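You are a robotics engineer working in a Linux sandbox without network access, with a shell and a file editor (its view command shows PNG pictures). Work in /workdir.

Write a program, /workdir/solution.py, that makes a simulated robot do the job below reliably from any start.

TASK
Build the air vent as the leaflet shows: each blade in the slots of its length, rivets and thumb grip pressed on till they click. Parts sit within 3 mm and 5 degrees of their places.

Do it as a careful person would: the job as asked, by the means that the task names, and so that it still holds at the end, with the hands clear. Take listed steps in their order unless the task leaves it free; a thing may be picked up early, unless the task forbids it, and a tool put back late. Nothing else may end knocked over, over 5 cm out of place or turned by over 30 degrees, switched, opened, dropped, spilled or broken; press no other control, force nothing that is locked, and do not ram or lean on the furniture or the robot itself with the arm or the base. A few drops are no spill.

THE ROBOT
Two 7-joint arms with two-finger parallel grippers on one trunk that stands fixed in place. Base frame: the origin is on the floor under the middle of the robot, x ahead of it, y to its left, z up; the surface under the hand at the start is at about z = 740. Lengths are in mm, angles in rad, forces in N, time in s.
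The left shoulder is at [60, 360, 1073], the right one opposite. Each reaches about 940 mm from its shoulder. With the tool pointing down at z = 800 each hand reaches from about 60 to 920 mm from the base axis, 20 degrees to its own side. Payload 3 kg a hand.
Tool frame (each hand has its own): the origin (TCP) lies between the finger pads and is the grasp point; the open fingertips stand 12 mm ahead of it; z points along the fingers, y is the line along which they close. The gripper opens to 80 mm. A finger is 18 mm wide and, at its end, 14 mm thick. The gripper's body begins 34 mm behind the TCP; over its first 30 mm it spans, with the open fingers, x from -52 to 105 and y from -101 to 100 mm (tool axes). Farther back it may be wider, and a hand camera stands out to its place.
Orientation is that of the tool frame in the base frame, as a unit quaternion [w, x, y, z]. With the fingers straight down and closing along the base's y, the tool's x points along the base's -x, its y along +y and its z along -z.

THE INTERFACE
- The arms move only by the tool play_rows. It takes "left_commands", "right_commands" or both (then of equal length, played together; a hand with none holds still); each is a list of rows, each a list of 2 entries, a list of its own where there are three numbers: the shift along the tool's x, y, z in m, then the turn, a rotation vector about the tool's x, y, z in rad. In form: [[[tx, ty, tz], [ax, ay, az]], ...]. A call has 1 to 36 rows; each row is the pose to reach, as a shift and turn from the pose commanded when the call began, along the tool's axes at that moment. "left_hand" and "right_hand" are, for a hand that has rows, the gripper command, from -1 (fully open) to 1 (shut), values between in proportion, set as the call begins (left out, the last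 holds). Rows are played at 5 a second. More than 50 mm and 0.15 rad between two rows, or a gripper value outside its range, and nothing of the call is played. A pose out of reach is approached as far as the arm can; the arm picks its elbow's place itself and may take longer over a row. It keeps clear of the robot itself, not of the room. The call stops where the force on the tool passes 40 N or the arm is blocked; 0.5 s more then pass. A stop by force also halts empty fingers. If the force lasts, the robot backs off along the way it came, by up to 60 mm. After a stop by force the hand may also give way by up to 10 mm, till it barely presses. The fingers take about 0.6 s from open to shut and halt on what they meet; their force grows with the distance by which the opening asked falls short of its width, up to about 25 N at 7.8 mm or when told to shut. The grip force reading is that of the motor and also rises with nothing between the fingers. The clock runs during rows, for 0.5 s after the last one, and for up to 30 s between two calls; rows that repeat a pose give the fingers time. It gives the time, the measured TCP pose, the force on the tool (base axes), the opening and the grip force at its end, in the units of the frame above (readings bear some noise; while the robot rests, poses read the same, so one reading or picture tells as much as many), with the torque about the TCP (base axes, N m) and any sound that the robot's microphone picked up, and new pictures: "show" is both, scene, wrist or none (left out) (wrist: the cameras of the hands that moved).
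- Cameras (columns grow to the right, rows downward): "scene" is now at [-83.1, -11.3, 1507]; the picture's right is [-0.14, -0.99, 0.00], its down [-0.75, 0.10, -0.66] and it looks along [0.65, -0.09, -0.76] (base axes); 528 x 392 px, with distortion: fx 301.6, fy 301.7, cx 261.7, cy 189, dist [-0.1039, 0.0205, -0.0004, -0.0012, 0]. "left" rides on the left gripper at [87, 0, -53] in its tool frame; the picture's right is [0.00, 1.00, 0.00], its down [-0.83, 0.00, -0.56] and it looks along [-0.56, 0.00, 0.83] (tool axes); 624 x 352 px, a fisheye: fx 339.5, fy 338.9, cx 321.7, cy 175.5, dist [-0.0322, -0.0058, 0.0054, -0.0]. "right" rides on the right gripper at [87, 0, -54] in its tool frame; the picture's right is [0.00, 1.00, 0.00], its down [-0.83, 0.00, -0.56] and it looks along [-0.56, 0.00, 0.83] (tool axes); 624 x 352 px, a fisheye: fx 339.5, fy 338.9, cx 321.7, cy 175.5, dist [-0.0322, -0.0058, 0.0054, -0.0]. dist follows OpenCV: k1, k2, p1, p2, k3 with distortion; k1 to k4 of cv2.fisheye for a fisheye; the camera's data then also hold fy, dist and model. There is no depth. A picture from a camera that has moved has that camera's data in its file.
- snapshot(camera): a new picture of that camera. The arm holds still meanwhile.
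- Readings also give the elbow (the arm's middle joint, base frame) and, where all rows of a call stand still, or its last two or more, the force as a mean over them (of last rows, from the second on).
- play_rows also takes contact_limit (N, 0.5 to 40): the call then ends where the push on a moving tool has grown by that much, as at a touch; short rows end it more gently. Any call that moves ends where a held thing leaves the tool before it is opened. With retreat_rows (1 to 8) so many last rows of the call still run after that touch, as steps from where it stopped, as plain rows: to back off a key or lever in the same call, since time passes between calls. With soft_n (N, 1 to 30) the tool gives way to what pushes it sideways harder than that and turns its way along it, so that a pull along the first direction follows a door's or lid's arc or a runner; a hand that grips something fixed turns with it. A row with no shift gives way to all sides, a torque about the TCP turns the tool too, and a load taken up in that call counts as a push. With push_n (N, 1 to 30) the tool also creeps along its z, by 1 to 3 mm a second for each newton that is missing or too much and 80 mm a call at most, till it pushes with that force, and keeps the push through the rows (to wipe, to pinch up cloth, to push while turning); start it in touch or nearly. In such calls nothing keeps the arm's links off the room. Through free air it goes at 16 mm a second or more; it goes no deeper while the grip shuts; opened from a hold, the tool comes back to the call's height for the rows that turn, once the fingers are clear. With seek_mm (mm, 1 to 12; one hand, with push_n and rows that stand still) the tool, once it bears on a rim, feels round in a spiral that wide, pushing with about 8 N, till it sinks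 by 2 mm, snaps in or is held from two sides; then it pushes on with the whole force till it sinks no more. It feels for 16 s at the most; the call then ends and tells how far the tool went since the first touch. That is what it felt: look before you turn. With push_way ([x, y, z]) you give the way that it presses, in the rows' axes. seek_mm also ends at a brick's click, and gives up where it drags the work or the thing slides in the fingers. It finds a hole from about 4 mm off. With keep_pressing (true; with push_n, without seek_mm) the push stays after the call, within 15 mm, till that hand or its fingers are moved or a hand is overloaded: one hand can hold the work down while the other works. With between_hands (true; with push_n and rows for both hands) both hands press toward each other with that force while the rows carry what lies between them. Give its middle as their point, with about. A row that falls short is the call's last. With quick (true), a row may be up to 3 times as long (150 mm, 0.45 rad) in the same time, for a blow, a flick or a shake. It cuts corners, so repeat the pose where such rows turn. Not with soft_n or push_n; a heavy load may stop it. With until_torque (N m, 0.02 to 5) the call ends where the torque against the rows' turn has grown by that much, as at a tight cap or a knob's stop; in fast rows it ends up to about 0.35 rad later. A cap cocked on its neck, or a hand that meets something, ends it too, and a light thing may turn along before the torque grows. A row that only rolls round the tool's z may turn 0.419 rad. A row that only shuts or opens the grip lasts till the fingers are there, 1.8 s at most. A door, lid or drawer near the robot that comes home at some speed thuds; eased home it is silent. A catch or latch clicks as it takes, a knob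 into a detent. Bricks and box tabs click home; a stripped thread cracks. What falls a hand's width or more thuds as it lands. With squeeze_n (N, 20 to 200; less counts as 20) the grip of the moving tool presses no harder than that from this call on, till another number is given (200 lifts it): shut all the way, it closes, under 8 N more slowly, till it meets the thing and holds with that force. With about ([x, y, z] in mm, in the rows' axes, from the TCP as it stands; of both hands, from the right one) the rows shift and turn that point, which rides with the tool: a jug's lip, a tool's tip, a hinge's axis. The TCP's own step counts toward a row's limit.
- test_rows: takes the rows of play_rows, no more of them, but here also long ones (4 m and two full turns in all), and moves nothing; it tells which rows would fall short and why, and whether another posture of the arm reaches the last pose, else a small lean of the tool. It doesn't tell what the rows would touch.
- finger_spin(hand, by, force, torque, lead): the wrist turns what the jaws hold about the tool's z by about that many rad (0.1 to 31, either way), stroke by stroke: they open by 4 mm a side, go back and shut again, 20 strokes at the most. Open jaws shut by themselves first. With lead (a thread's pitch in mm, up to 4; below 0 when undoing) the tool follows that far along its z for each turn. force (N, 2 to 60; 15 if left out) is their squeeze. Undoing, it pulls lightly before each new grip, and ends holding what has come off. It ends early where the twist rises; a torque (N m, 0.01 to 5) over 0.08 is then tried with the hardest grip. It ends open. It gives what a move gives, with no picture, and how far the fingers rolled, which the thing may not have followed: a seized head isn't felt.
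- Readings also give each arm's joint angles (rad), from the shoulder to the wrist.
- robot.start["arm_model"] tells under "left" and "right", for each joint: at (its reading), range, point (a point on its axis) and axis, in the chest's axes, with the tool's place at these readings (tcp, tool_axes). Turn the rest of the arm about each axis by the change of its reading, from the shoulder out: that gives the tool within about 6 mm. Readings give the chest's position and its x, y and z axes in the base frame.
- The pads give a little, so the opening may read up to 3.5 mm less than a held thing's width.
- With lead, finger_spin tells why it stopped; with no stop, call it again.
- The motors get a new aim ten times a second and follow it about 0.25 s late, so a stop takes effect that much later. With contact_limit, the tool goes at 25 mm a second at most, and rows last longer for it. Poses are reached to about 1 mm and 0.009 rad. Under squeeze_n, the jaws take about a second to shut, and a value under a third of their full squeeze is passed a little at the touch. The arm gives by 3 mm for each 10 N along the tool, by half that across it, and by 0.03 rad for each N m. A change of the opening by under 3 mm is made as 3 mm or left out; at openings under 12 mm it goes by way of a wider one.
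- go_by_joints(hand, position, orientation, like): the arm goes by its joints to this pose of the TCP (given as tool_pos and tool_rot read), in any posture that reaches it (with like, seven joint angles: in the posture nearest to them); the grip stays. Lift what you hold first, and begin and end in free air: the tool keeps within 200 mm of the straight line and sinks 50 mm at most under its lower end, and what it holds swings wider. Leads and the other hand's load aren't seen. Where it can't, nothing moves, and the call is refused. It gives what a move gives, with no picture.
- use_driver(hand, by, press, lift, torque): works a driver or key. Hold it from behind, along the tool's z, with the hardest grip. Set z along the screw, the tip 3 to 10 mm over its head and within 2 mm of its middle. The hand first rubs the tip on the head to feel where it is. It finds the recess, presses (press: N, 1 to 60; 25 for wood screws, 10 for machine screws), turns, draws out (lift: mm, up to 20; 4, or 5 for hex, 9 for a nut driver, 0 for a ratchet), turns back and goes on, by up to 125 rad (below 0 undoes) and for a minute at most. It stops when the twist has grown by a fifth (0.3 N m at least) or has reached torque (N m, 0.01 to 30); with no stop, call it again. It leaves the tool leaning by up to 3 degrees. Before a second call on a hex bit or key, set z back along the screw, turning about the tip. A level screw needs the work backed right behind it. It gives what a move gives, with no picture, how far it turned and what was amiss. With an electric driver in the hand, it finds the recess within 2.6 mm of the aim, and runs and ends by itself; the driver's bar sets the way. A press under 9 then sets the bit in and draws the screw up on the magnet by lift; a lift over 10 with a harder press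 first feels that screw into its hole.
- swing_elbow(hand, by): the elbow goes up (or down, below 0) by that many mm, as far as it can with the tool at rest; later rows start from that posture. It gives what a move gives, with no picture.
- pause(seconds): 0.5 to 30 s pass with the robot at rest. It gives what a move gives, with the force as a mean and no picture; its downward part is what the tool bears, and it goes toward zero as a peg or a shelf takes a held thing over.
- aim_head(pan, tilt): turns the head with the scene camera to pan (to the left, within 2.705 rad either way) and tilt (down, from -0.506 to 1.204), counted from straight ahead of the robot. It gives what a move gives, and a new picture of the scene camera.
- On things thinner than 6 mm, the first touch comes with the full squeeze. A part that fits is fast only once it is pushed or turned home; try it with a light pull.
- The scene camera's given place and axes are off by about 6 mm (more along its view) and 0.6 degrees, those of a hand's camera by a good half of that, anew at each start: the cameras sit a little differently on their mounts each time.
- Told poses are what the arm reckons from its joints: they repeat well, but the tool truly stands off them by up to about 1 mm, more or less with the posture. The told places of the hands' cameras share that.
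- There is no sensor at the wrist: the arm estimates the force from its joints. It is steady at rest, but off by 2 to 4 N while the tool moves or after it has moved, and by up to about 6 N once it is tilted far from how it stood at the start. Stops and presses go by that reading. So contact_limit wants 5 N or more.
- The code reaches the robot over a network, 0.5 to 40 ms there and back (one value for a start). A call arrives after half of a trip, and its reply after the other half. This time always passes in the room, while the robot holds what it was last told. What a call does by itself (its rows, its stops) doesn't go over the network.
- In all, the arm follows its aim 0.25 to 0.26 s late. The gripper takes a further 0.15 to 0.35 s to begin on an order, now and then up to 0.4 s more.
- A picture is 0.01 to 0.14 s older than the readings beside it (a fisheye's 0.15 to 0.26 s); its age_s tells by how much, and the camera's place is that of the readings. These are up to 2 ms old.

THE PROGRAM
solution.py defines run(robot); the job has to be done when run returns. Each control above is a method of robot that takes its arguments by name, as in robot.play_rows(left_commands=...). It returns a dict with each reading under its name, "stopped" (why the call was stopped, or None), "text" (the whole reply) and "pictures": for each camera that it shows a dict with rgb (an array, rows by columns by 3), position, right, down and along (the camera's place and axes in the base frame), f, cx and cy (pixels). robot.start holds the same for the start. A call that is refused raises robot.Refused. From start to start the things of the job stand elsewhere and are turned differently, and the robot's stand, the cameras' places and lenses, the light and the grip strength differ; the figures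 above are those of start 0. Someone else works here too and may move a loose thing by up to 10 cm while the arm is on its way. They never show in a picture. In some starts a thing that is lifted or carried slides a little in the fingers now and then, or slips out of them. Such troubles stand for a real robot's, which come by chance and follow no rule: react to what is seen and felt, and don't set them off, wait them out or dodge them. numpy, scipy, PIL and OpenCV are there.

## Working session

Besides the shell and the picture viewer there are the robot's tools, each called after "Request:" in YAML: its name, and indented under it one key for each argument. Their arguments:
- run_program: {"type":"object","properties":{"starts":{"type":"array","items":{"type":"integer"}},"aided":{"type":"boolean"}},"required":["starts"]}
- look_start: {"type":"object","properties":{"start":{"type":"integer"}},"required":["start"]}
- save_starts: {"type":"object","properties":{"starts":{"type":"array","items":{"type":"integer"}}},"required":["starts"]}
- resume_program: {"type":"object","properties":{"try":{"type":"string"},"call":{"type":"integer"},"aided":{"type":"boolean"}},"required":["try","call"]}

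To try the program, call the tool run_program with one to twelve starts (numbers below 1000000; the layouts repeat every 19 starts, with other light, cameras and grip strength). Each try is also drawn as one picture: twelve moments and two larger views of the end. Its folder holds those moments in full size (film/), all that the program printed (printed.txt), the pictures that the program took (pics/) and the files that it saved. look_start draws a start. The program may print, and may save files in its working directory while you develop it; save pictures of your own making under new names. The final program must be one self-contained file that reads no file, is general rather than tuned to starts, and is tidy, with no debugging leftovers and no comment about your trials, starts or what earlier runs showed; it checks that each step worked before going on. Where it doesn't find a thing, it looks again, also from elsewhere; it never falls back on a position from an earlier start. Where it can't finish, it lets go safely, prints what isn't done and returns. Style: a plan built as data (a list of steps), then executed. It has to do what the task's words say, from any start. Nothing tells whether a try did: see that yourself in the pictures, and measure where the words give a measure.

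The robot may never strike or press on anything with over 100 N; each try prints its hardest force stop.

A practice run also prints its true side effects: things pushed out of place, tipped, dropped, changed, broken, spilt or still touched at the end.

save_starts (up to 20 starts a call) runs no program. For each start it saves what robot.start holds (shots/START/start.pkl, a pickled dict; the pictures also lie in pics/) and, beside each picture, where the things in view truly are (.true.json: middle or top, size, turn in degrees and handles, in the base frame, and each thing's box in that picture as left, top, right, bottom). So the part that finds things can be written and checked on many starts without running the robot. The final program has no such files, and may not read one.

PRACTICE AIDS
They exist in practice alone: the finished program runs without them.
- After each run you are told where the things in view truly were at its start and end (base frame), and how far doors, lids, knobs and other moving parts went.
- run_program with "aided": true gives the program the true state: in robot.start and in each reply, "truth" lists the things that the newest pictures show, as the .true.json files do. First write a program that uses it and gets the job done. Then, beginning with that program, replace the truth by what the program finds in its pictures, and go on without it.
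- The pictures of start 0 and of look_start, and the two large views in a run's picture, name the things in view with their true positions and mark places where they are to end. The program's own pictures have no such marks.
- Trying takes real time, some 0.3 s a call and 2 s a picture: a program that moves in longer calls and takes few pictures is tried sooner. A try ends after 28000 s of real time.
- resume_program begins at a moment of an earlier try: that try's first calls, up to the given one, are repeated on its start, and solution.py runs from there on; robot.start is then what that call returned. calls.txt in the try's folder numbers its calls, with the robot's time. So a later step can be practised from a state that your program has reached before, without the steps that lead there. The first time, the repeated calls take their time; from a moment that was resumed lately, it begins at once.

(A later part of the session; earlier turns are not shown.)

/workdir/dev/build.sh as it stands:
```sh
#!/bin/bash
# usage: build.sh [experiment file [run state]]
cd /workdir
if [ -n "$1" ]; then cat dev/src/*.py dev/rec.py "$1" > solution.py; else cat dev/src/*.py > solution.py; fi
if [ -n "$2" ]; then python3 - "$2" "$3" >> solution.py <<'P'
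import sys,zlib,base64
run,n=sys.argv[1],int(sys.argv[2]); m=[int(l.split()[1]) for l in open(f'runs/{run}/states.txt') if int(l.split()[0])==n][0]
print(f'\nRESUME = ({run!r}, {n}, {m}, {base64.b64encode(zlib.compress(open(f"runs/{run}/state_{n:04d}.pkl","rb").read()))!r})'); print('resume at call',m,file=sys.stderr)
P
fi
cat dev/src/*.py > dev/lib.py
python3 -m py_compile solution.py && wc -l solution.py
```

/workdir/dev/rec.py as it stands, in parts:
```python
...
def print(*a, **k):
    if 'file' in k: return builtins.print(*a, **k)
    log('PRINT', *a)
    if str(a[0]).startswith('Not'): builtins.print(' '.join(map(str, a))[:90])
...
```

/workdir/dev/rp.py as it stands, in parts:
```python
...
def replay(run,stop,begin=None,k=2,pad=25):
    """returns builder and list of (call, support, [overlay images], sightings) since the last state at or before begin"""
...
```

```bash
cd /workdir && cat dev/rp.py dev/rec.py dev/e0.py dev/e9.py; ls runs | tail -20
```

```text
"""replay a recorded run from a saved state with the present library; capture sightings at each support() call"""
from dv import *
import io
class Stop(BaseException): pass
class Replay:
    class Refused(Exception): pass
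    def __init__(s,run,n,stop):
        s.cs=calls(run); s.start=s.cs[0][2]; s.n=n; s.stop=stop
        l=open(f'/workdir/runs/{run}/log.txt').readline().split(); s.off=int(l[0]) if l[1]=='BEGIN' else 0
    def __getattr__(s,name):
        def call(**kw):
            if s.n>=s.stop or s.n+1-s.off>=len(s.cs): raise Stop()
            s.n+=1; n,k,rep=s.cs[s.n-s.off]
            if n!=name: print('DIVERGED at',s.n,name,'recorded',n); raise Stop()
            if isinstance(rep,str): raise s.Refused(rep)
            return rep
        return call
def fixtures(robot):
    kinds = [FRAME, RAIL, RIVET, GRIP, RACK, STAND, LEAFLET, *BLADES.values()]
    return {'robot': robot, **{f'k{i}': k for i, k in enumerate(kinds)}, **{f'g{i}.{j}': g for i, k in enumerate(kinds) for j, g in enumerate(k.grasps)},
            **{f'f{i}': f for i, f in enumerate(FITTINGS)}, **{c.__name__: c for c in (Builder, Bench, Eyes, Hand, Arm, Thing, Guess, Blocks, Grasp, Ears)}}
def state(run,n,robot):
    class Loader(pickle.Unpickler):
        def persistent_load(s,k): return fixtures(robot)[k]
    b,i=Loader(open(f'/workdir/runs/{run}/state_{n:04d}.pkl','rb')).load()
    for h in b.bench.hands: h.__dict__.setdefault('setbacks',[]); h.__dict__.setdefault('bound_for',None)
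    b.robot=robot; b.bench.__dict__.setdefault('ears',Ears())
    for h in b.bench.hands: h.ears=b.bench.ears
    return b,i
def replay(run,stop,begin=None,k=2,pad=25):
    """returns builder and list of (call, support, [overlay images], sightings) since the last state at or before begin"""
    ns=sorted(int(f[-8:-4]) for f in glob.glob(f'/workdir/runs/{run}/state_*.pkl')); ns=[n for n in ns if n<=(stop-1 if begin is None else begin)]
    robot=Replay(run,ns[-1] if ns else 0,stop); got=[]; plain=lib.support
    def sup(S):
        v=plain(S); vs=list({id(s.view):s.view for s in S}.values())
        got.append((robot.n,v,[overlay([s for s in S if s.view is w],k,pad=pad) for w in vs],S)); return v
    lib.support=sup
    try:
        if ns: b,i=state(run,ns[-1],robot); plan=PLAN[4+i:]
        else: b=Builder(robot); plan=PLAN
        for t,a,args in plan: carry_out(b,a,args)
    except Stop: pass
    lib.support=plain
    return b,got
def show(ims,f='pics/a.png',h=420,width=1600):
    ims=[cv2.resize(i,None,fx=min(h/i.shape[0],width/2/i.shape[1]),fy=min(h/i.shape[0],width/2/i.shape[1]),interpolation=cv2.INTER_AREA) for i in ims]
    rows=[[]]
    for i in ims:
        if sum(j.shape[1]+4 for j in rows[-1])+i.shape[1]>width: rows.append([])
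        rows[-1].append(i)
    W=max(sum(j.shape[1]+4 for j in r) for r in rows); out=[]
    for r in rows:
        o=np.zeros((max(j.shape[0] for j in r)+4,W,3),np.uint8); x=0
        for j in r: o[:j.shape[0],x:x+j.shape[1]]=j; x+=j.shape[1]+4
        out.append(o)
    save(np.vstack(out),'/workdir/'+f)
def readings(run,a,b,side):
    r=Replay(run,0,0)
    for i in range(a,b+1):
        n,kw,rep=r.cs[i-r.off]
        if isinstance(rep,dict) and f'{side}_width' in rep: print(i,n[:5],kw.get(f'{side}_hand',''),len(kw.get(f'{side}_commands',[])),rep[f'{side}_tool_pos'],rep[f'{side}_width'],rep[f'{side}_gripper_force'],rep[f'{side}_ft_force'],rep['time_s'])
def fits(run,stop,begin=None):
    """builder and list of (sightings, free) of each fit"""
    out=[]; plain=lib.fit
    def f(S,free,*a): plain(S,free,*a); out.append((S,free))
    lib.fit=f
    try: b,_=replay(run,stop,begin,k=1)
    finally: lib.fit=plain
    return b,out
def zoom(S,P,half=(25,25),k=8,g=0.65):
    v=S[0].view; im=overlay(S,k,crop=False,g=g)[::-1,::-1]; c=v.pixels(np.asarray(P,float))
    im=cv2.copyMakeBorder(im,*[100*k]*4,cv2.BORDER_CONSTANT); x,y=(int(c[i]+100-half[i])*k for i in (0,1))
    return im[y:y+2*half[1]*k,x:x+2*half[0]*k][::-1,::-1]


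# ---- development wrapper
import pickle, time, sys, os, traceback, io, zlib, base64
np.set_printoptions(suppress=True, precision=2, linewidth=200)
class Rec:
    def __init__(s, robot, n=0):
        s.r = robot; s.start = robot.start; s.Refused = robot.Refused; s.f = open('calls.pkl', 'wb'); s.n = n; s.last = s.read = robot.start; s.refused = 0; s.readn = n
        pickle.dump(('start', {}, s.slim(robot.start)), s.f)
    def slim(s, rep):
        rep = dict(rep)
        if rep.get('pictures'):
            rep['pictures'] = {k: {**p, 'rgb': cv2.imencode('.png', np.asarray(p['rgb']), [cv2.IMWRITE_PNG_COMPRESSION, 1])[1]} for k, p in rep['pictures'].items()}
        return rep
    def __getattr__(s, name):
        def call(**kw):
            s.n += 1
            if s.f.tell() > 30e6: s.f = open(f'calls.pkl.{s.n:04d}', 'wb')
            try: rep = getattr(s.r, name)(**kw)
            except s.Refused as e:
                pickle.dump((name, kw, str(e)), s.f); s.f.flush(); log('REFUSED', name, e); s.refused += 1; raise
            pickle.dump((name, kw, s.slim(rep)), s.f); s.f.flush(); s.last = rep
            if 'left_width' in rep: s.read = rep; s.readn = s.n - s.refused
            more = extra(rep['text']) if name != 'snapshot' else []
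            if more: log('>>', name, ' | '.join(m[:110] for m in more), [rep[h + '_ft_force'] for h in ('left', 'right')])
            return rep
        return call
def extra(text):
    return [l for l in text.split('head pan, tilt')[-1].split('\n')[1:] if l.strip() and not l.startswith('stops so far')]
DEV = dict(robot=None, log=None, depth=0)
import builtins
def print(*a, **k):
    if 'file' in k: return builtins.print(*a, **k)
    log('PRINT', *a)
    if str(a[0]).startswith('Not'): builtins.print(' '.join(map(str, a))[:90])
def log(*a):
    print(DEV['robot'].n, ' ' * DEV['depth'], *a, file=DEV['log'], flush=True)
def brief(x):
    if isinstance(x, Thing): return x.kind.name + '@' + brief(x.pose)
    if isinstance(x, Hand): return x.side
    if isinstance(x, Fitting): return x.name
    if isinstance(x, Hold): return f'{x.hand.side} cost {x.cost:.1f} w{x.grasp.width} {brief(x.tool)} tilt {np.arccos(np.clip(-x.tool[2, 2], -1, 1)):.2f}'
    if isinstance(x, np.ndarray) and x.shape == (4, 4): return f'({x[0,3]:.1f},{x[1,3]:.1f},{x[2,3]:.1f} {np.degrees(heading(x[:3,0])):.1f})'
    if isinstance(x, (float, np.floating)): return f'{x:.2f}'
    if isinstance(x, (bool, np.bool_, int, str)): return str(x)
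    return ''
def traced(cls, name, after=None):
    f = getattr(cls, name)
    def g(self, *a, **k):
        if not after: log(name, *[brief(x) for x in a])
        DEV['depth'] += 1
        try: r = f(self, *a, **k)
        except Trouble as e:
            if not hasattr(e, 'told'): e.told = 1; log('TROUBLE in', name, e)
            raise
        finally: DEV['depth'] -= 1
        if after: log(name, after(self, r, *a, **k))
        return r
    setattr(cls, name, g)
SUP = []
def instrument():
    global support
    plain = support
    def support(s):
        v = plain(s); SUP.append(f'{v:.2f}/{sum(len(x.found) for x in s)}'); return v
    def sups():
        out = ' '.join(SUP); SUP.clear(); return out
    def slip(h): return (lambda d: np.r_[d[:3, 3], 1e3 * Rotation.from_matrix(h.load.local[:3, :3] @ h.grasp.tool[:3, :3]).as_rotvec()].round(1))(h.load.local - inverse(h.grasp.tool))
    for n in ('settle', 'drag', 'pick', 'hand_over', 'put_down', 'insert', 'slide', 'tamp', 'recover'): traced(Builder, n)
    traced(Eyes, 'locate')
    traced(Builder, 'check_built', lambda s, r, v: sups())
    traced(Eyes, 'rummage', lambda s, r, t, v: f'{r} {brief(t)} tilt {np.degrees(np.arccos(np.clip(t.pose[2, 2], -1, 1))):.0f} {sups()}')
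    traced(Eyes, 'spot', lambda s, r, t, *a: f'{r} {brief(t)} {sups()}')
    traced(Eyes, 'calibrate', lambda s, r, h, v: f'{h.side} {sups()} {h.mount.offset() * [1, 1, 1, 1e3, 1e3, 1e3]}')
    traced(Eyes, 'gauge_load', lambda s, r, h, v: f'{brief(r)} slip {slip(h)} {sups()}')
    traced(Eyes, 'gauge_seat', lambda s, r, h, w, *a: f'{len(w)} {brief(r)} slip {slip(h)} {sups()}')
    traced(Hand, 'press', lambda s, r: f'{s.ears.clicked} {s.pose[:3, 3]} {s.force}')
    traced(Eyes, 'misfit', lambda s, r, p, seat, hs: f'{r:.2f} {(step_between(seat, p.local) * [1, 1, 1, 1e3, 1e3, 1e3]).round(1)} {sups()}')
    traced(Eyes, 'survey', lambda s, r: '; '.join(brief(t) for t in s.bench.things) + str(s.bench.ends))
    traced(Eyes, 'sort_blades', lambda s, r: str([t.kind.name.split()[1] for t in s.bench.things if 'mm' in t.kind.name]))
    traced(Builder, 'lower', lambda s, r, h, g, f: f'{(step_between(g, h.pose) * [1, 1, 1, 1e3, 1e3, 1e3]).round(1)} force {h.force} width {h.opening}')
    advance = Builder.advance
    def saving(self, f):
        r = DEV['robot']
        with open(f'state_{r.n:04d}.pkl', 'wb') as out: Saver(out).dump((self, FITTINGS.index(f)))
        with open('states.txt', 'a') as out: print(r.n, r.readn, mark(r.read), file=out)
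        return advance(self, f)
    Builder.advance = saving
CLASSES = (Builder, Bench, Eyes, Hand, Arm, Thing, Guess, Blocks, Grasp, Ears)
def fixtures():
    kinds = [FRAME, RAIL, RIVET, GRIP, RACK, STAND, LEAFLET, *BLADES.values()]
    return {'robot': DEV['robot'], **{f'k{i}': k for i, k in enumerate(kinds)}, **{f'g{i}.{j}': g for i, k in enumerate(kinds) for j, g in enumerate(k.grasps)},
            **{f'f{i}': f for i, f in enumerate(FITTINGS)}, **{c.__name__: c for c in CLASSES}}
class Saver(pickle.Pickler):
    def __init__(s, f): super().__init__(f); s.ids = {id(v): k for k, v in fixtures().items()}
    def persistent_id(s, o): return s.ids.get(id(o))
class Loader(pickle.Unpickler):
    def persistent_load(s, k): return fixtures()[k]
def mark(rep): return str([rep.get(k) for k in ('left_tool_pos', 'right_tool_pos', 'left_joint angles', 'right_joint angles')]).replace(' ', '')
RESUME = None
plain_run = run
def run(robot):
    global Builder, PLAN
    DEV['log'] = open('log.txt', 'w'); DEV['robot'] = robot = Rec(robot, RESUME[2] if RESUME else 0); instrument(); t0 = time.time()
    log('BEGIN', RESUME and RESUME[:3], mark(robot.start))
    try:
        if RESUME:
            builder, k = Loader(io.BytesIO(zlib.decompress(base64.b64decode(RESUME[3])))).load()
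            PLAN = PLAN[4 + k:]; plain = Builder; Builder = lambda r: builder; Builder.__dict__.update(finish=plain.finish, recover=plain.recover)
        plain_run(robot)
    except Exception:
        log(traceback.format_exc()); raise
    finally:
        log('END real', round(time.time() - t0), 'cpu', round(time.process_time()), 'sim', robot.last.get('time_s'))



# ---- parts let fall on purpose, to practise the recovery
def let_fall(self, hold, share):
    hand = hold.hand; above = lifted(hold.tool, HOVER)
    if share >= 1:
        self.bench.approach(hand, hold.tool, hold.joints)
        hand.creep(lifted(hand.aim, -(share - 1) * 100))
    elif share > 0.05:
        joints = hand.joints + share * (hold.joints - hand.joints)
        tool = hand.arm.chain(joints[None])[0][0]
        self.bench.approach(hand, lifted(tool, max(0, above[2, 3] - tool[2, 3]) - HOVER), joints)
    hand.fingers(hand.grasp.width + 4); hand.fingers(0)
whole_run = plain_run
def plain_run(robot):
    rng = np.random.default_rng(int(abs(sum(robot.start['left_tool_pos']) * 10)))
    drops = {int(rng.integers(0, 4)): rng.uniform(0, 1.1), int(rng.integers(4, 7)): rng.uniform(0, 1.1), int(rng.integers(7, 9)): rng.uniform(0.6, 1.1),
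             int(rng.integers(9, 14)): rng.uniform(0.85, 1.2)}
    if RESUME: drops = {}
    pretend = rng.random() < 0.5
    insert = Builder.insert
    def faulty(self, hold, fitting):
        share = drops.pop(FITTINGS.index(fitting), None)
        if share is None: return insert(self, hold, fitting)
        log('PRINT Trouble: DROP', fitting.name, round(share, 2))
        let_fall(self, hold, share)
        if pretend and fitting.kind is RAIL:
            part, hold.hand.load = hold.hand.load, None
            part.base, part.local, self.built[fitting] = self.bench.frame, fitting.place, part
            return log('PRINT Trouble: PRETEND')
        hold.hand.check_load()
    Builder.insert = faulty
    rummage = Eyes.rummage
    def told(self, thing, views):
        r = rummage(self, thing, views); word = thing.kind.name.split()[-1]
        c = [t for t in DEV['robot'].last.get('truth') or [] if t['name'].endswith(word) and (word != 'blade' or abs(max(t['size']) - 2 * thing.kind.size) < 3.5)]
        if c: t = min(c, key=lambda t: np.linalg.norm(t['centre'] - thing.pose[:3, 3])); log('TRUTH', t['centre'], t['yaw'], t.get('tilt'))
        return r
    Eyes.rummage = told
    whole_run(robot)
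027_start136
027_start137
027_start138
027_start144
027_start148
027_start149
028_start152
028_start153
028_start154
028_start155
028_start156
028_start157
028_start158
028_start160
028_start163
028_start164
028_start166
028_start167
029_start153
030_start158
```

```bash
cd /workdir && dev/build.sh dev/e0.py && (python3 -m pyflakes dev/lib.py 2>&1 | head -20); cd dev && cat > c60.py <<'P'
from rp import *
import sys,time
run,stop=sys.argv[1],int(sys.argv[2]); begin=int(sys.argv[3])
t=time.time()
b,got=replay(run,stop,begin,k=1)
print(run,'to',b.robot.n,[(n,round(v,2)) for n,v,_,_ in got][-25:],round(time.time()-t))
P
timeout 550 python3 c60.py 028_start152 400 0; dev=/workdir/dev; cd /workdir; grep -n "rummage\|left the fingers" runs/028_start15[6]/log.txt runs/028_start163/log.txt | cut -c1-160; head -30 runs/028_start152/log.txt | cut -c1-160
```

```text
2532 solution.py
python3.13: No module named pyflakes
028_start152 to 400 [(341, np.float32(0.88)), (341, np.float32(0.87)), (341, np.float32(0.87)), (347, np.float32(1.0)), (347, np.float32(1.0)), (347, np.float32(0.53)), (351, np.float32(0.94)), (363, np.float32(0.95)), (363, np.float32(0.87)), (363, np.float32(0.93)), (369, np.float32(0.9)), (369, np.float32(0.77)), (369, np.float32(0.77)), (369, np.float32(0.85)), (375, np.float32(0.89)), (375, np.float32(0.85)), (375, np.float32(0.85)), (383, np.float32(0.9)), (383, np.float32(0.78)), (383, np.float32(0.94)), (383, np.float32(0.78)), (391, np.float32(0.94)), (391, np.float32(0.94)), (391, np.float32(0.45)), (395, np.float32(0.84))] 124
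runs/028_start156/log.txt:263:573   PRINT The rivet has left the fingers.
runs/028_start156/log.txt:264:586  rummage True rivet@(799.6,-296.1,745.0 94.0) tilt 180 0.76/390 0.74/384 0.76/386
runs/028_start163/log.txt:37:96   PRINT The black 177 mm blade has left the fingers.
runs/028_start163/log.txt:38:111  rummage True black 177 mm blade@(538.3,268.6,756.6 -91.1) tilt 0 0.80/1084 0.80/1083 0.79/1084 0.80/1083 0.18/1381 0.21/1413
runs/028_start163/log.txt:297:716   PRINT The rivet has left the fingers.
runs/028_start163/log.txt:298:729  rummage True rivet@(599.6,-176.9,745.1 51.6) tilt 179 0.79/378 0.81/385 0.81/385
0  BEGIN None [[550.1,207.7,1040.0],[564.4,-346.3,997.4],[0.209,-0.068,0.091,2.234,0.009,0.976,0.295],[0.026,-0.035,0.002,2.314,0.0,0.862,0.026]]
20   calibrate left 0.96/306 [ 4.34  0.85 -8.53  1.1   0.28 -0.86]
20   calibrate right 0.99/306 [ 1.55  1.59 -5.84  0.25  0.44 -1.25]
29   calibrate right 0.87/2486 [ 1.67  1.81 -5.64  1.71 -1.67 -0.02]
39   calibrate left 0.94/2583 [ 4.32  0.55 -8.52 -0.78  0.38 -2.17]
39  survey frame@(597.8,-62.0,754.0 -79.9); leaflet@(759.2,-71.6,748.3 -3.4); blade rack@(506.0,198.5,740.0 65.8); rivet stand@(628.5,-371.5,740.0 0.0); keeper 
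39  PRINT Done: look over the table.
51   spot True blade rack@(506.6,199.5,740.0 67.6) 0.94/889
51  sort_blades ['153', '177', '137', '161', '185', '145', '169'][[0.34 0.35 0.3  0.58 0.36 0.32 0.36] [0.44 0.41 0.41 0.72 0.46 0.47 0.48]]
51  PRINT Done: tell the blades apart.
51  PRINT Done: give the rack room.
51  PRINT Done: give the frame room.
51  pick left cost 0.1 w4 (491.8,232.0,773.1 67.6) tilt 0.00 black 185 mm blade@(482.5,209.4,758.0 67.6)
54   spot True black 185 mm blade@(482.9,211.5,758.0 67.4) 0.70/270
59  insert left cost 0.1 w4 (652.5,-27.4,768.1 100.1) tilt 0.00 black 185 mm blade
65    spot True frame@(598.3,-62.0,754.0 -79.7) 0.95/1114
65   gauge_seat 2 (598.1,-62.1,753.5 -79.8) slip [ 0.3  0.  -1.   0.1 -1.7 -0.8] 0.74/480
65   check_built 
71    spot True frame@(598.1,-62.0,754.0 -79.7) 0.96/924
71   gauge_seat 2 (598.1,-62.0,753.7 -79.8) slip [ 0.4  0.1 -0.9 -1.5  3.9  0.3] 0.67/431 0.67/431
71   check_built 
73    >> play_rows stopped in row 28 (left hand): the force on the tool changed by as much as was asked; the commanded pose now l [[-2.1, 2.4, 0.8], [-1.3, 2.6,
74    >> play_rows stopped in row 9 (left hand): the force on the tool changed by as much as was asked; the commanded pose now li [[-2.9, 2.2, 1.1], [-1.4, 2.6,
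78   lower [ 3.8  2.8  1.2  0.2 15.2 -9.8] force [-2.3  1.1  2.7] width 2.6
82    spot True frame@(600.8,-60.7,754.0 -79.3) 0.97/849
82   gauge_seat 2 (600.8,-60.8,753.6 -79.4) slip [ 0.4  0.1 -3.  -0.1 -9.6 -1.2] 0.73/345 0.73/345
90   settle black 185 mm blade@(659.4,-47.1,752.3 -79.1) black 185 mm blade 
90     spot True frame@(602.1,-60.2,754.0 -78.9) 0.94/1194
90    misfit 0.89 [-0.4  0.4  0.5 -1.3 -2.  -0.2] 0.70/578
90    check_built 0.69/575
```

```bash
cd /workdir/dev && timeout 280 python3 c60.py 028_start163 130 96; timeout 280 python3 c60.py 028_start156 600 573; cat > names.py <<'P'
import ast,builtins,sys
src=open('/workdir/dev/lib.py').read(); t=ast.parse(src)
defined=set(dir(builtins))
for n in ast.walk(t):
    if isinstance(n,(ast.FunctionDef,ast.ClassDef)): defined.add(n.name)
    elif isinstance(n,ast.Name) and isinstance(n.ctx,ast.Store): defined.add(n.id)
    elif isinstance(n,ast.arg): defined.add(n.arg)
    elif isinstance(n,(ast.Import,ast.ImportFrom)): defined|={(a.asname or a.name).split('.')[0] for a in n.names}
    elif isinstance(n,ast.ExceptHandler) and n.name: defined.add(n.name)
used={n.id for n in ast.walk(t) if isinstance(n,ast.Name) and isinstance(n.ctx,ast.Load)}
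print('undefined',used-defined)
attrs={n.attr for n in ast.walk(t) if isinstance(n,ast.Attribute) and isinstance(n.ctx,ast.Load)}
print('unused',sorted(d for d in defined-set(dir(builtins))-used-attrs if not d.startswith('__')))
own={n.attr for n in ast.walk(t) if isinstance(n,ast.Attribute) and isinstance(n.ctx,ast.Store)}|defined
print('foreign attrs',sorted(attrs-own))
P
python3 names.py
```

```text
Trouble: the black 177 mm blade is no longer held.
The black 177 mm blade has left the fingers.
028_start163 to 130 [(90, np.float32(0.79)), (111, np.float32(0.8)), (111, np.float32(0.8)), (111, np.float32(0.79)), (111, np.float32(0.8)), (111, np.float32(0.18)), (111, np.float32(0.21)), (116, np.float32(0.68)), (127, np.float32(0.86)), (127, np.float32(0.75)), (127, np.float32(0.62))] 20
028_start156 to 600 [(586, np.float32(0.76)), (586, np.float32(0.74)), (586, np.float32(0.76)), (589, np.float32(0.89)), (598, np.float32(0.94))] 42
undefined set()
unused ['_', 'run']
foreign attrs ['BORDER_CONSTANT', 'BORDER_REPLICATE', 'CC_STAT_AREA', 'GaussianBlur', 'INTER_LINEAR', 'MORPH_CLOSE', 'MORPH_OPEN', 'Refused', 'T', 'accumulate', 'add', 'append', 'arange', 'arctan2', 'argmax', 'argmin', 'argsort', 'array', 'array_split', 'as_matrix', 'as_quat', 'as_rotvec', 'asarray', 'ascontiguousarray', 'astype', 'broadcast_shapes', 'broadcast_to', 'cached_property', 'ceil', 'circle', 'clear', 'clip', 'concatenate', 'connectedComponentsWithStats', 'convexHull', 'cos', 'cross', 'default_rng', 'diag', 'divide', 'dot', 'dstack', 'einsum', 'empty', 'exp', 'fillConvexPoly', 'filter2D', 'findall', 'float32', 'floor', 'from_euler', 'from_matrix', 'from_quat', 'from_rotvec', 'full', 'get', 'go_by_joints', 'gradient', 'heappop', 'heappush', 'hstack', 'hypot', 'imag', 'index', 'inf', 'int32', 'inv',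 'items', 'linalg', 'linspace', 'lru_cache', 'matmul', 'maximum', 'mean', 'median', 'meshgrid', 'minimum', 'morphologyEx', 'ndarray', 'nonzero', 'norm', 'ones', 'pairwise', 'pause', 'permutation', 'pi', 'play_rows', 'polyval', 'product', 'ptp', 'r_', 'random', 'real', 'reduce', 'remap', 'repeat', 'reshape', 'resize', 'setdefault', 'sin', 'snapshot', 'sqrt', 'stack', 'suppress', 'svd', 'swapaxes', 'tanh', 'tile', 'tolist', 'transpose', 'uint8', 'uniform', 'unravel_index', 'vstack', 'where', 'zeros']
```

Request:
run_program:
  starts: [172,173,176,178,180,181,182,183,184,187,188,189]

```text
start 172: the program ran to its end; ended at 1387 s after 764 calls; force stops 0; side effects: none; picture: runs/031_start172/film.png
truly, at the start (base frame, mm): vent frame middle [494.0, 15.0, 750.0], turned -1.0 degrees; black vent blade middle [570.0, 246.0, 758.0], turned -102.0 degrees; black vent blade middle [494.0, 263.0, 758.0], turned -102.0 degrees; black vent blade middle [621.0, 235.0, 758.0], turned -102.0 degrees; silver vent blade middle [545.0, 252.0, 760.0], turned -102.0 degrees; black vent blade middle [469.0, 269.0, 758.0], turned -102.0 degrees; black vent blade middle [596.0, 240.0, 758.0], turned -102.0 degrees; black vent blade middle [519.0, 257.0, 758.0], turned -102.0 degrees; keeper rail middle [572.0, -134.0, 744.0], turned -113.0 degrees; keeper rail middle [537.0, -249.0, 744.0], turned -104.0 degrees; push rivet middle [468.0, -376.0, 746.0], turned -122.0 degrees; push rivet middle [699.0, 17.0, 746.0], turned -139.0 degrees; push rivet middle [689.0, -147.0, 746.0], turned 100.0 degrees; push rivet middle [431.0, -164.0, 746.0], turned -21.0 degrees; red thumb grip middle [680.0, -216.0, 746.0], turned -60.0 degrees; blade rack middle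 [545.0, 252.0, 748.0], turned -102.0 degrees
truly, at the end (base frame, mm): vent frame middle [496.0, 22.0, 750.0], turned -1.0 degrees; black vent blade middle [495.0, -38.0, 752.0], turned 179.0 degrees; black vent blade middle [495.0, -18.0, 752.0], turned 179.0 degrees; black vent blade middle [495.0, 2.0, 752.0], turned 179.0 degrees; silver vent blade middle [497.0, 22.0, 754.0], turned 179.0 degrees; black vent blade middle [497.0, 42.0, 752.0], turned 179.0 degrees; black vent blade middle [498.0, 62.0, 752.0], turned 179.0 degrees; black vent blade middle [498.0, 82.0, 752.0], turned 179.0 degrees; keeper rail middle [415.0, 24.0, 759.0], turned 10.0 degrees; keeper rail middle [577.0, 20.0, 759.0], turned -13.0 degrees; push rivet middle [560.0, -53.0, 761.0], turned -82.0 degrees; push rivet middle [428.0, -50.0, 761.0], turned -120.0 degrees; push rivet middle [594.0, 94.0, 761.0], turned 41.0 degrees; push rivet middle [402.0, 99.0, 761.0], turned -88.0 degrees; red thumb grip middle [497.0, 22.0, 763.0], turned -1.0 degrees

start 173: the program ran to its end; ended at 1449 s after 787 calls; force stops 0; side effects: none; picture: runs/031_start173/film.png
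truly, at the start (base frame, mm): vent frame middle [690.0, -69.0, 750.0], turned -90.0 degrees; black vent blade middle [656.0, 216.0, 758.0], turned -89.0 degrees; black vent blade middle [578.0, 214.0, 758.0], turned -89.0 degrees; black vent blade middle [708.0, 217.0, 758.0], turned -89.0 degrees; silver vent blade middle [630.0, 216.0, 760.0], turned -89.0 degrees; black vent blade middle [552.0, 214.0, 758.0], turned -89.0 degrees; black vent blade middle [682.0, 217.0, 758.0], turned -89.0 degrees; black vent blade middle [604.0, 215.0, 758.0], turned -89.0 degrees; keeper rail middle [562.0, -283.0, 744.0], turned -176.0 degrees; keeper rail middle [629.0, -477.0, 744.0], turned 132.0 degrees; push rivet middle [695.0, -233.0, 746.0], turned 98.0 degrees; push rivet middle [934.0, -408.0, 746.0], turned 74.0 degrees; push rivet middle [392.0, -261.0, 746.0], turned 39.0 degrees; push rivet middle [559.0, -73.0, 746.0], turned 66.0 degrees; red thumb grip middle [694.0, -289.0, 746.0], turned 40.0 degrees; blade rack middle [630.0, 216.0, 748.0], turned -89.0 degrees
truly, at the end (base frame, mm): vent frame middle [705.0, -69.0, 750.0], turned -100.0 degrees; black vent blade middle [646.0, -59.0, 752.0], turned -100.0 degrees; black vent blade middle [666.0, -63.0, 752.0], turned -100.0 degrees; black vent blade middle [686.0, -66.0, 752.0], turned -100.0 degrees; silver vent blade middle [705.0, -69.0, 754.0], turned -100.0 degrees; black vent blade middle [725.0, -73.0, 752.0], turned -100.0 degrees; black vent blade middle [744.0, -77.0, 752.0], turned -100.0 degrees; black vent blade middle [764.0, -80.0, 752.0], turned -100.0 degrees; keeper rail middle [720.0, 10.0, 759.0], turned 91.0 degrees; keeper rail middle [691.0, -149.0, 759.0], turned -112.0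 degrees; push rivet middle [644.0, 9.0, 761.0], turned -81.0 degrees; push rivet middle [620.0, -121.0, 761.0], turned 70.0 degrees; push rivet middle [761.0, -177.0, 761.0], turned 46.0 degrees; push rivet middle [795.0, 11.0, 761.0], turned 0.0 degrees; red thumb grip middle [705.0, -69.0, 763.0], turned -100.0 degrees

start 176: the program ran to its end; ended at 1438 s after 746 calls; force stops 0; side effects: none; picture: runs/031_start176/film.png
truly, at the start (base frame, mm): vent frame middle [580.0, 20.0, 750.0], turned -90.0 degrees; black vent blade middle [503.0, 292.0, 758.0], turned -86.0 degrees; black vent blade middle [425.0, 287.0, 758.0], turned -86.0 degrees; black vent blade middle [554.0, 296.0, 758.0], turned -86.0 degrees; silver vent blade middle [477.0, 291.0, 760.0], turned -86.0 degrees; black vent blade middle [399.0, 285.0, 758.0], turned -86.0 degrees; black vent blade middle [529.0, 294.0, 758.0], turned -86.0 degrees; black vent blade middle [451.0, 289.0, 758.0], turned -86.0 degrees; keeper rail middle [372.0, -48.0, 744.0], turned -114.0 degrees; keeper rail middle [561.0, -166.0, 744.0], turned 81.0 degrees; push rivet middle [639.0, -231.0, 746.0], turned 169.0 degrees; push rivet middle [707.0, 35.0, 746.0], turned 151.0 degrees; push rivet middle [416.0, -226.0, 746.0], turned -86.0 degrees; push rivet middle [748.0, -236.0, 746.0], turned 44.0 degrees; red thumb grip middle [469.0, -236.0, 746.0], turned 8.0 degrees; blade rack middle [477.0, 291.0, 748.0], turned -86.0 degrees
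truly, at the end (base frame, mm): vent frame middle [589.0, 19.0, 750.0], turned -91.0 degrees; black vent blade middle [529.0, 20.0, 752.0], turned -91.0 degrees; black vent blade middle [549.0, 20.0, 752.0], turned -91.0 degrees; black vent blade middle [569.0, 20.0, 752.0], turned -91.0 degrees; silver vent blade middle [589.0, 20.0, 754.0], turned -91.0 degrees; black vent blade middle [609.0, 19.0, 752.0], turned -91.0 degrees; black vent blade middle [629.0, 19.0, 752.0], turned -91.0 degrees; black vent blade middle [649.0, 19.0, 752.0], turned -91.0 degrees; keeper rail middle [588.0, -62.0, 759.0], turned -102.0 degrees; keeper rail middle [590.0, 100.0, 759.0], turned 101.0 degrees; push rivet middle [515.0, 86.0, 761.0], turned 67.0 degrees; push rivet middle [664.0, 114.0, 761.0], turned 115.0 degrees; push rivet middle [662.0, -77.0, 761.0], turned 39.0 degrees; push rivet middle [514.0, -46.0, 761.0], turned -91.0 degrees; red thumb grip middle [589.0, 20.0, 763.0], turned -90.0 degrees

start 178: the program ran to its end; ended at 1217 s after 682 calls; force stops 0; side effects: none; picture: runs/031_start178/film.png
truly, at the start (base frame, mm): vent frame middle [461.0, -16.0, 750.0], turned 169.0 degrees; black vent blade middle [611.0, 217.0, 758.0], turned -117.0 degrees; black vent blade middle [541.0, 252.0, 758.0], turned -117.0 degrees; black vent blade middle [657.0, 194.0, 758.0], turned -117.0 degrees; silver vent blade middle [587.0, 229.0, 760.0], turned -117.0 degrees; black vent blade middle [518.0, 264.0, 758.0], turned -117.0 degrees; black vent blade middle [634.0, 205.0, 758.0], turned -117.0 degrees; black vent blade middle [564.0, 240.0, 758.0], turned -117.0 degrees; keeper rail middle [379.0, -172.0, 744.0], turned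 -88.0 degrees; keeper rail middle [328.0, -338.0, 744.0], turned 46.0 degrees; push rivet middle [636.0, -109.0, 746.0], turned 124.0 degrees; push rivet middle [504.0, -189.0, 746.0], turned -8.0 degrees; push rivet middle [515.0, -242.0, 746.0], turned -65.0 degrees; push rivet middle [769.0, -337.0, 746.0], turned 11.0 degrees; red thumb grip middle [610.0, -476.0, 746.0], turned -127.0 degrees; rivet stand middle [620.0, -370.0, 750.0], turned -90.0 degrees
truly, at the end (base frame, mm): vent frame middle [460.0, -25.0, 750.0], turned 169.0 degrees; black vent blade middle [471.0, 34.0, 752.0], turned -11.0 degrees; black vent blade middle [468.0, 14.0, 752.0], turned -11.0 degrees; black vent blade middle [464.0, -5.0, 752.0], turned -11.0 degrees; silver vent blade middle [460.0, -25.0, 754.0], turned -11.0 degrees; black vent blade middle [457.0, -44.0, 752.0], turned 169.0 degrees; black vent blade middle [453.0, -64.0, 752.0], turned 169.0 degrees; black vent blade middle [449.0, -84.0, 752.0], turned 169.0 degrees; keeper rail middle [539.0, -40.0, 759.0], turned 1.0 degrees; keeper rail middle [380.0, -10.0, 759.0], turned -22.0 degrees; push rivet middle [539.0, 35.0, 761.0], turned 97.0 degrees; push rivet middle [540.0, -116.0, 761.0], turned -98.0 degrees; push rivet middle [352.0, -80.0, 761.0], turned -113.0 degrees; push rivet middle [409.0, 60.0, 761.0], turned -95.0 degrees; red thumb grip middle [460.0, -25.0, 763.0], turned 169.0 degrees

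start 180: the program ran to its end; ended at 1354 s after 705 calls; force stops 0; side effects: none; picture: runs/031_start180/film.png
truly, at the start (base frame, mm): vent frame middle [570.0, -4.0, 750.0], turned 152.0 degrees; black vent blade middle [623.0, 241.0, 758.0], turned -110.0 degrees; black vent blade middle [550.0, 268.0, 758.0], turned -110.0 degrees; black vent blade middle [672.0, 223.0, 758.0], turned -110.0 degrees; silver vent blade middle [599.0, 250.0, 760.0], turned -110.0 degrees; black vent blade middle [526.0, 277.0, 758.0], turned -110.0 degrees; black vent blade middle [648.0, 232.0, 758.0], turned -110.0 degrees; black vent blade middle [574.0, 259.0, 758.0], turned -110.0 degrees; keeper rail middle [717.0, -202.0, 744.0], turned -64.0 degrees; keeper rail middle [439.0, -221.0, 744.0], turned 44.0 degrees; push rivet middle [697.0, -278.0, 746.0], turned 47.0 degrees; push rivet middle [688.0, -399.0, 746.0], turned 19.0 degrees; push rivet middle [851.0, -242.0, 746.0], turned 103.0 degrees; push rivet middle [743.0, -55.0, 746.0], turned 50.0 degrees; red thumb grip middle [917.0, -227.0, 746.0], turned 45.0 degrees; blade rack middle [599.0, 250.0, 748.0], turned -110.0 degrees
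truly, at the end (base frame, mm): vent frame middle [568.0, -13.0, 750.0], turned 153.0 degrees; black vent blade middle [596.0, 41.0, 752.0], turned -27.0 degrees; black vent blade middle [586.0, 23.0, 752.0], turned -27.0 degrees; black vent blade middle [577.0, 5.0, 752.0], turned -27.0 degrees; silver vent blade middle [568.0, -13.0, 754.0], turned -27.0 degrees; black vent blade middle [559.0, -31.0, 752.0], turned -27.0 degrees; black vent blade middle [550.0, -49.0, 752.0], turned -27.0 degrees; black vent blade middle [541.0, -66.0, 752.0], turned -27.0 degrees; keeper rail middle [640.0, -50.0, 759.0], turned -16.0 degrees; keeper rail middle [496.0, 24.0, 759.0], turned -39.0 degrees; push rivet middle [661.0, 23.0, 761.0], turned -84.0 degrees; push rivet middle [543.0, 83.0, 761.0], turned -77.0 degrees; push rivet middle [449.0, -35.0, 761.0], turned 42.0 degrees; push rivet middle [620.0, -122.0, 761.0], turned -62.0 degrees; red thumb grip middle [917.0, -227.0, 746.0], turned 45.0 degrees
Not done: put in the thumb grip

start 181: the program ran to its end; ended at 1337 s after 735 calls; force stops 0; side effects: none; picture: runs/031_start181/film.png
truly, at the start (base frame, mm): vent frame middle [616.0, -72.0, 750.0], turned -96.0 degrees; black vent blade middle [578.0, 203.0, 758.0], turned -60.0 degrees; black vent blade middle [511.0, 165.0, 758.0], turned -60.0 degrees; black vent blade middle [623.0, 229.0, 758.0], turned -60.0 degrees; silver vent blade middle [556.0, 190.0, 760.0], turned -60.0 degrees; black vent blade middle [488.0, 152.0, 758.0], turned -60.0 degrees; black vent blade middle [601.0, 216.0, 758.0], turned -60.0 degrees; black vent blade middle [533.0, 177.0, 758.0], turned -60.0 degrees; keeper rail middle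 [628.0, -224.0, 744.0], turned -86.0 degrees; keeper rail middle [543.0, -478.0, 744.0], turned 35.0 degrees; push rivet middle [466.0, -154.0, 746.0], turned -55.0 degrees; push rivet middle [406.0, -164.0, 746.0], turned 84.0 degrees; push rivet middle [764.0, -226.0, 746.0], turned -98.0 degrees; push rivet middle [489.0, -319.0, 746.0], turned -128.0 degrees; red thumb grip middle [625.0, -305.0, 746.0], turned 95.0 degrees; rivet stand middle [670.0, -370.0, 750.0], turned -90.0 degrees
truly, at the end (base frame, mm): vent frame middle [621.0, -74.0, 750.0], turned -95.0 degrees; black vent blade middle [561.0, -69.0, 752.0], turned -96.0 degrees; black vent blade middle [582.0, -70.0, 752.0], turned -95.0 degrees; black vent blade middle [601.0, -72.0, 752.0], turned -96.0 degrees; silver vent blade middle [621.0, -74.0, 754.0], turned -95.0 degrees; black vent blade middle [641.0, -75.0, 752.0], turned -95.0 degrees; black vent blade middle [661.0, -77.0, 752.0], turned -95.0 degrees; black vent blade middle [681.0, -79.0, 752.0], turned -95.0 degrees; keeper rail middle [629.0, 6.0, 759.0], turned -84.0 degrees; keeper rail middle [613.0, -155.0, 759.0], turned -107.0 degrees; push rivet middle [704.0, 15.0, 761.0], turned -89.0 degrees; push rivet middle [686.0, -176.0, 761.0], turned 82.0 degrees; push rivet middle [554.0, -1.0, 761.0], turned -43.0 degrees; push rivet middle [541.0, -133.0, 761.0], turned -98.0 degrees; red thumb grip middle [621.0, -74.0, 763.0], turned 85.0 degrees

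start 182: the program ran to its end; ended at 1452 s after 788 calls; force stops 0; side effects: none; picture: runs/031_start182/film.png
truly, at the start (base frame, mm): vent frame middle [520.0, 33.0, 750.0], turned 174.0 degrees; black vent blade middle [512.0, 267.0, 758.0], turned -91.0 degrees; black vent blade middle [434.0, 269.0, 758.0], turned -91.0 degrees; black vent blade middle [564.0, 266.0, 758.0], turned -91.0 degrees; silver vent blade middle [486.0, 268.0, 760.0], turned -91.0 degrees; black vent blade middle [408.0, 270.0, 758.0], turned -91.0 degrees; black vent blade middle [538.0, 267.0, 758.0], turned -91.0 degrees; black vent blade middle [460.0, 268.0, 758.0], turned -91.0 degrees; keeper rail middle [391.0, -276.0, 744.0], turned 14.0 degrees; keeper rail middle [646.0, -169.0, 744.0], turned -95.0 degrees; push rivet middle [482.0, -387.0, 746.0], turned 5.0 degrees; push rivet middle [706.0, 30.0, 746.0], turned -122.0 degrees; push rivet middle [742.0, -309.0, 746.0], turned 45.0 degrees; push rivet middle [659.0, -354.0, 746.0], turned 131.0 degrees; red thumb grip middle [700.0, -25.0, 746.0], turned -171.0 degrees; blade rack middle [486.0, 268.0, 748.0], turned -91.0 degrees
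truly, at the end (base frame, mm): vent frame middle [519.0, 25.0, 750.0], turned 174.0 degrees; black vent blade middle [525.0, 85.0, 752.0], turned -6.0 degrees; black vent blade middle [523.0, 65.0, 752.0], turned -6.0 degrees; black vent blade middle [521.0, 45.0, 752.0], turned -6.0 degrees; silver vent blade middle [519.0, 25.0, 754.0], turned -6.0 degrees; black vent blade middle [517.0, 5.0, 752.0], turned -6.0 degrees; black vent blade middle [515.0, -15.0, 752.0], turned 174.0 degrees; black vent blade middle [513.0, -35.0, 752.0], turned -6.0 degrees; keeper rail middle [438.0, 33.0, 759.0], turned -17.0 degrees; keeper rail middle [600.0, 17.0, 759.0], turned 5.0 degrees; push rivet middle [461.0, 106.0, 761.0], turned -76.0 degrees; push rivet middle [606.0, -59.0, 761.0], turned 76.0 degrees; push rivet middle [593.0, 92.0, 761.0], turned -72.0 degrees; push rivet middle [416.0, -38.0, 761.0], turned -107.0 degrees; red thumb grip middle [519.0, 25.0, 763.0], turned 174.0 degrees

start 183: the program ran to its end; ended at 1444 s after 775 calls; force stops 0; side effects: none; picture: runs/031_start183/film.png
truly, at the start (base frame, mm): vent frame middle [563.0, 69.0, 750.0], turned 4.0 degrees; black vent blade middle [653.0, 309.0, 758.0], turned -106.0 degrees; black vent blade middle [578.0, 331.0, 758.0], turned -106.0 degrees; black vent blade middle [703.0, 295.0, 758.0], turned -106.0 degrees; silver vent blade middle [628.0, 317.0, 760.0], turned -106.0 degrees; black vent blade middle [553.0, 338.0, 758.0], turned -106.0 degrees; black vent blade middle [678.0, 302.0, 758.0], turned -106.0 degrees; black vent blade middle [603.0, 324.0, 758.0], turned -106.0 degrees; keeper rail middle [602.0, -98.0, 744.0], turned -77.0 degrees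; keeper rail middle [727.0, -11.0, 744.0], turned -177.0 degrees; push rivet middle [519.0, -266.0, 746.0], turned 113.0 degrees; push rivet middle [555.0, -220.0, 746.0], turned 178.0 degrees; push rivet middle [765.0, -143.0, 746.0], turned -94.0 degrees; push rivet middle [781.0, -385.0, 746.0], turned 154.0 degrees; red thumb grip middle [727.0, -169.0, 746.0], turned 135.0 degrees; blade rack middle [628.0, 317.0, 748.0], turned -106.0 degrees
truly, at the end (base frame, mm): vent frame middle [563.0, 72.0, 750.0], turned 4.0 degrees; black vent blade middle [567.0, 13.0, 752.0], turned -176.0 degrees; black vent blade middle [566.0, 32.0, 752.0], turned -176.0 degrees; black vent blade middle [564.0, 52.0, 752.0], turned -176.0 degrees; silver vent blade middle [563.0, 72.0, 754.0], turned -176.0 degrees; black vent blade middle [562.0, 92.0, 752.0], turned -176.0 degrees; black vent blade middle [560.0, 112.0, 752.0], turned -176.0 degrees; black vent blade middle [559.0, 132.0, 752.0], turned 4.0 degrees; keeper rail middle [482.0, 66.0, 759.0], turned 15.0 degrees; keeper rail middle [644.0, 78.0, 759.0], turned 173.0 degrees; push rivet middle [654.0, 153.0, 761.0], turned -92.0 degrees; push rivet middle [502.0, -6.0, 761.0], turned -82.0 degrees; push rivet middle [462.0, 140.0, 761.0], turned -51.0 degrees; red thumb grip middle [563.0, 72.0, 763.0], turned -176.0 degrees

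start 184: the program ran to its end; ended at 1550 s after 807 calls; force stops 0; side effects: none; picture: runs/031_start184/film.png
truly, at the start (base frame, mm): vent frame middle [551.0, -83.0, 750.0], turned 176.0 degrees; black vent blade middle [467.0, 173.0, 758.0], turned -123.0 degrees; black vent blade middle [402.0, 215.0, 758.0], turned -123.0 degrees; black vent blade middle [511.0, 144.0, 758.0], turned -123.0 degrees; silver vent blade middle [445.0, 187.0, 760.0], turned -123.0 degrees; black vent blade middle [380.0, 229.0, 758.0], turned -123.0 degrees; black vent blade middle [489.0, 158.0, 758.0], turned -123.0 degrees; black vent blade middle [424.0, 201.0, 758.0], turned -123.0 degrees; keeper rail middle [660.0, -247.0, 744.0], turned -108.0 degrees; keeper rail middle [406.0, -322.0, 744.0], turned 124.0 degrees; push rivet middle [467.0, -239.0, 746.0], turned -74.0 degrees; push rivet middle [630.0, -488.0, 746.0], turned -86.0 degrees; push rivet middle [723.0, -330.0, 746.0], turned 19.0 degrees; push rivet middle [713.0, -123.0, 746.0], turned 134.0 degrees; red thumb grip middle [565.0, -475.0, 746.0], turned 55.0 degrees; blade rack middle [445.0, 187.0, 748.0], turned -123.0 degrees
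truly, at the end (base frame, mm): vent frame middle [550.0, -90.0, 750.0], turned 176.0 degrees; black vent blade middle [554.0, -30.0, 752.0], turned -4.0 degrees; black vent blade middle [553.0, -50.0, 752.0], turned -4.0 degrees; black vent blade middle [551.0, -70.0, 752.0], turned 176.0 degrees; silver vent blade middle [551.0, -90.0, 754.0], turned 176.0 degrees; black vent blade middle [549.0, -110.0, 752.0], turned 176.0 degrees; black vent blade middle [548.0, -130.0, 752.0], turned 176.0 degrees; black vent blade middle [546.0, -150.0, 752.0], turned 176.0 degrees; keeper rail middle [631.0, -96.0, 759.0], turned 7.0 degrees; keeper rail middle [470.0, -84.0, 759.0], turned 164.0 degrees; push rivet middle [640.0, -171.0, 761.0], turned -103.0 degrees; push rivet middle [489.0, -12.0, 761.0], turned -100.0 degrees; push rivet middle [449.0, -157.0, 761.0], turned 85.0 degrees; push rivet middle [621.0, -21.0, 761.0], turned 2.0 degrees; red thumb grip middle [551.0, -90.0, 763.0], turned -4.0 degrees

start 187: the program ran to its end; ended at 1463 s after 763 calls; force stops 0; side effects: none; picture: runs/031_start187/film.png
truly, at the start (base frame, mm): vent frame middle [595.0, -29.0, 750.0], turned 77.0 degrees; black vent blade middle [533.0, 255.0, 758.0], turned -61.0 degrees; black vent blade middle [465.0, 217.0, 758.0], turned -61.0 degrees; black vent blade middle [578.0, 280.0, 758.0], turned -61.0 degrees; silver vent blade middle [510.0, 242.0, 760.0], turned -61.0 degrees; black vent blade middle [442.0, 204.0, 758.0], turned -61.0 degrees; black vent blade middle [556.0, 267.0, 758.0], turned -61.0 degrees; black vent blade middle [487.0, 229.0, 758.0], turned -61.0 degrees; keeper rail middle [551.0, -191.0, 744.0], turned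 -85.0 degrees; keeper rail middle [522.0, -458.0, 744.0], turned 177.0 degrees; push rivet middle [443.0, 35.0, 746.0], turned -76.0 degrees; push rivet middle [471.0, -285.0, 746.0], turned -174.0 degrees; push rivet middle [864.0, -198.0, 746.0], turned -91.0 degrees; push rivet middle [772.0, -367.0, 746.0], turned -146.0 degrees; red thumb grip middle [350.0, -193.0, 746.0], turned 175.0 degrees; rivet stand middle [620.0, -320.0, 750.0], turned -90.0 degrees
truly, at the end (base frame, mm): vent frame middle [590.0, -27.0, 750.0], turned 78.0 degrees; black vent blade middle [649.0, -39.0, 752.0], turned -102.0 degrees; black vent blade middle [629.0, -35.0, 752.0], turned -102.0 degrees; black vent blade middle [609.0, -31.0, 752.0], turned -102.0 degrees; silver vent blade middle [590.0, -26.0, 754.0], turned -102.0 degrees; black vent blade middle [570.0, -22.0, 752.0], turned -102.0 degrees; black vent blade middle [551.0, -18.0, 752.0], turned -102.0 degrees; black vent blade middle [531.0, -14.0, 752.0], turned -102.0 degrees; keeper rail middle [573.0, -106.0, 759.0], turned -90.0 degrees; keeper rail middle [607.0, 52.0, 759.0], turned -113.0 degrees; push rivet middle [498.0, -106.0, 761.0], turned -96.0 degrees; push rivet middle [649.0, -107.0, 761.0], turned -127.0 degrees; push rivet middle [537.0, 82.0, 761.0], turned -44.0 degrees; push rivet middle [676.0, 23.0, 761.0], turned -15.0 degrees; red thumb grip middle [590.0, -26.0, 763.0], turned -102.0 degrees

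start 188: the program ran to its end; ended at 1327 s after 736 calls; force stops 0; side effects: none; picture: runs/031_start188/film.png
truly, at the start (base frame, mm): vent frame middle [556.0, -95.0, 750.0], turned 90.0 degrees; black vent blade middle [500.0, 171.0, 758.0], turned -83.0 degrees; black vent blade middle [423.0, 162.0, 758.0], turned -83.0 degrees; black vent blade middle [552.0, 177.0, 758.0], turned -83.0 degrees; silver vent blade middle [474.0, 168.0, 760.0], turned -83.0 degrees; black vent blade middle [397.0, 159.0, 758.0], turned -83.0 degrees; black vent blade middle [526.0, 174.0, 758.0], turned -83.0 degrees; black vent blade middle [448.0, 165.0, 758.0], turned -83.0 degrees; keeper rail middle [422.0, -40.0, 744.0], turned 2.0 degrees; keeper rail middle [580.0, -250.0, 744.0], turned -90.0 degrees; push rivet middle [446.0, -263.0, 746.0], turned -160.0 degrees; push rivet middle [701.0, -256.0, 746.0], turned 179.0 degrees; push rivet middle [700.0, -44.0, 746.0], turned 164.0 degrees; push rivet middle [761.0, -328.0, 746.0], turned 132.0 degrees; red thumb grip middle [450.0, -323.0, 746.0], turned 4.0 degrees; rivet stand middle [620.0, -320.0, 750.0], turned -90.0 degrees
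truly, at the end (base frame, mm): vent frame middle [547.0, -95.0, 750.0], turned 91.0 degrees; black vent blade middle [607.0, -95.0, 752.0], turned -89.0 degrees; black vent blade middle [587.0, -95.0, 752.0], turned -89.0 degrees; black vent blade middle [567.0, -95.0, 752.0], turned -89.0 degrees; silver vent blade middle [547.0, -95.0, 754.0], turned -89.0 degrees; black vent blade middle [527.0, -96.0, 752.0], turned -89.0 degrees; black vent blade middle [507.0, -96.0, 752.0], turned -89.0 degrees; black vent blade middle [487.0, -96.0, 752.0], turned -89.0 degrees; keeper rail middle [548.0, -176.0, 759.0], turned -78.0 degrees; keeper rail middle [546.0, -15.0, 759.0], turned 80.0 degrees; push rivet middle [622.0, -160.0, 761.0], turned 79.0 degrees; push rivet middle [471.0, -1.0, 761.0], turned -105.0 degrees; push rivet middle [474.0, -192.0, 761.0], turned 80.0 degrees; push rivet middle [620.0, -28.0, 761.0], turned -78.0 degrees; red thumb grip middle [547.0, -95.0, 763.0], turned -89.0 degrees

start 189: the program ran to its end; ended at 1362 s after 729 calls; force stops 0; side effects: none; picture: runs/031_start189/film.png
truly, at the start (base frame, mm): vent frame middle [518.0, 10.0, 750.0], turned 138.0 degrees; black vent blade middle [634.0, 336.0, 758.0], turned -64.0 degrees; black vent blade middle [564.0, 301.0, 758.0], turned -64.0 degrees; black vent blade middle [681.0, 359.0, 758.0], turned -64.0 degrees; silver vent blade middle [611.0, 324.0, 760.0], turned -64.0 degrees; black vent blade middle [541.0, 290.0, 758.0], turned -64.0 degrees; black vent blade middle [658.0, 347.0, 758.0], turned -64.0 degrees; black vent blade middle [588.0, 313.0, 758.0], turned -64.0 degrees; keeper rail middle [794.0, -263.0, 744.0], turned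 -74.0 degrees; keeper rail middle [313.0, -229.0, 744.0], turned 130.0 degrees; push rivet middle [497.0, -212.0, 746.0], turned 83.0 degrees; push rivet middle [704.0, 40.0, 746.0], turned 52.0 degrees; push rivet middle [695.0, -8.0, 746.0], turned -105.0 degrees; push rivet middle [568.0, -343.0, 746.0], turned 180.0 degrees; red thumb grip middle [479.0, -301.0, 746.0], turned -46.0 degrees; rivet stand middle [620.0, -220.0, 750.0], turned -90.0 degrees
truly, at the end (base frame, mm): vent frame middle [512.0, 3.0, 750.0], turned 138.0 degrees; black vent blade middle [552.0, 48.0, 752.0], turned -42.0 degrees; black vent blade middle [538.0, 33.0, 752.0], turned -42.0 degrees; black vent blade middle [525.0, 18.0, 752.0], turned -42.0 degrees; silver vent blade middle [512.0, 3.0, 754.0], turned -42.0 degrees; black vent blade middle [499.0, -12.0, 752.0], turned -42.0 degrees; black vent blade middle [485.0, -27.0, 752.0], turned -42.0 degrees; black vent blade middle [472.0, -42.0, 752.0], turned -42.0 degrees; keeper rail middle [451.0, 57.0, 759.0], turned -53.0 degrees; keeper rail middle [572.0, -51.0, 759.0], turned 149.0 degrees; push rivet middle [610.0, 14.0, 761.0], turned 96.0 degrees; push rivet middle [391.0, 12.0, 761.0], turned -150.0 degrees; push rivet middle [534.0, -116.0, 761.0], turned 75.0 degrees; push rivet middle [512.0, 102.0, 761.0], turned -78.0 degrees; red thumb grip middle [512.0, 3.0, 763.0], turned 138.0 degrees
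```

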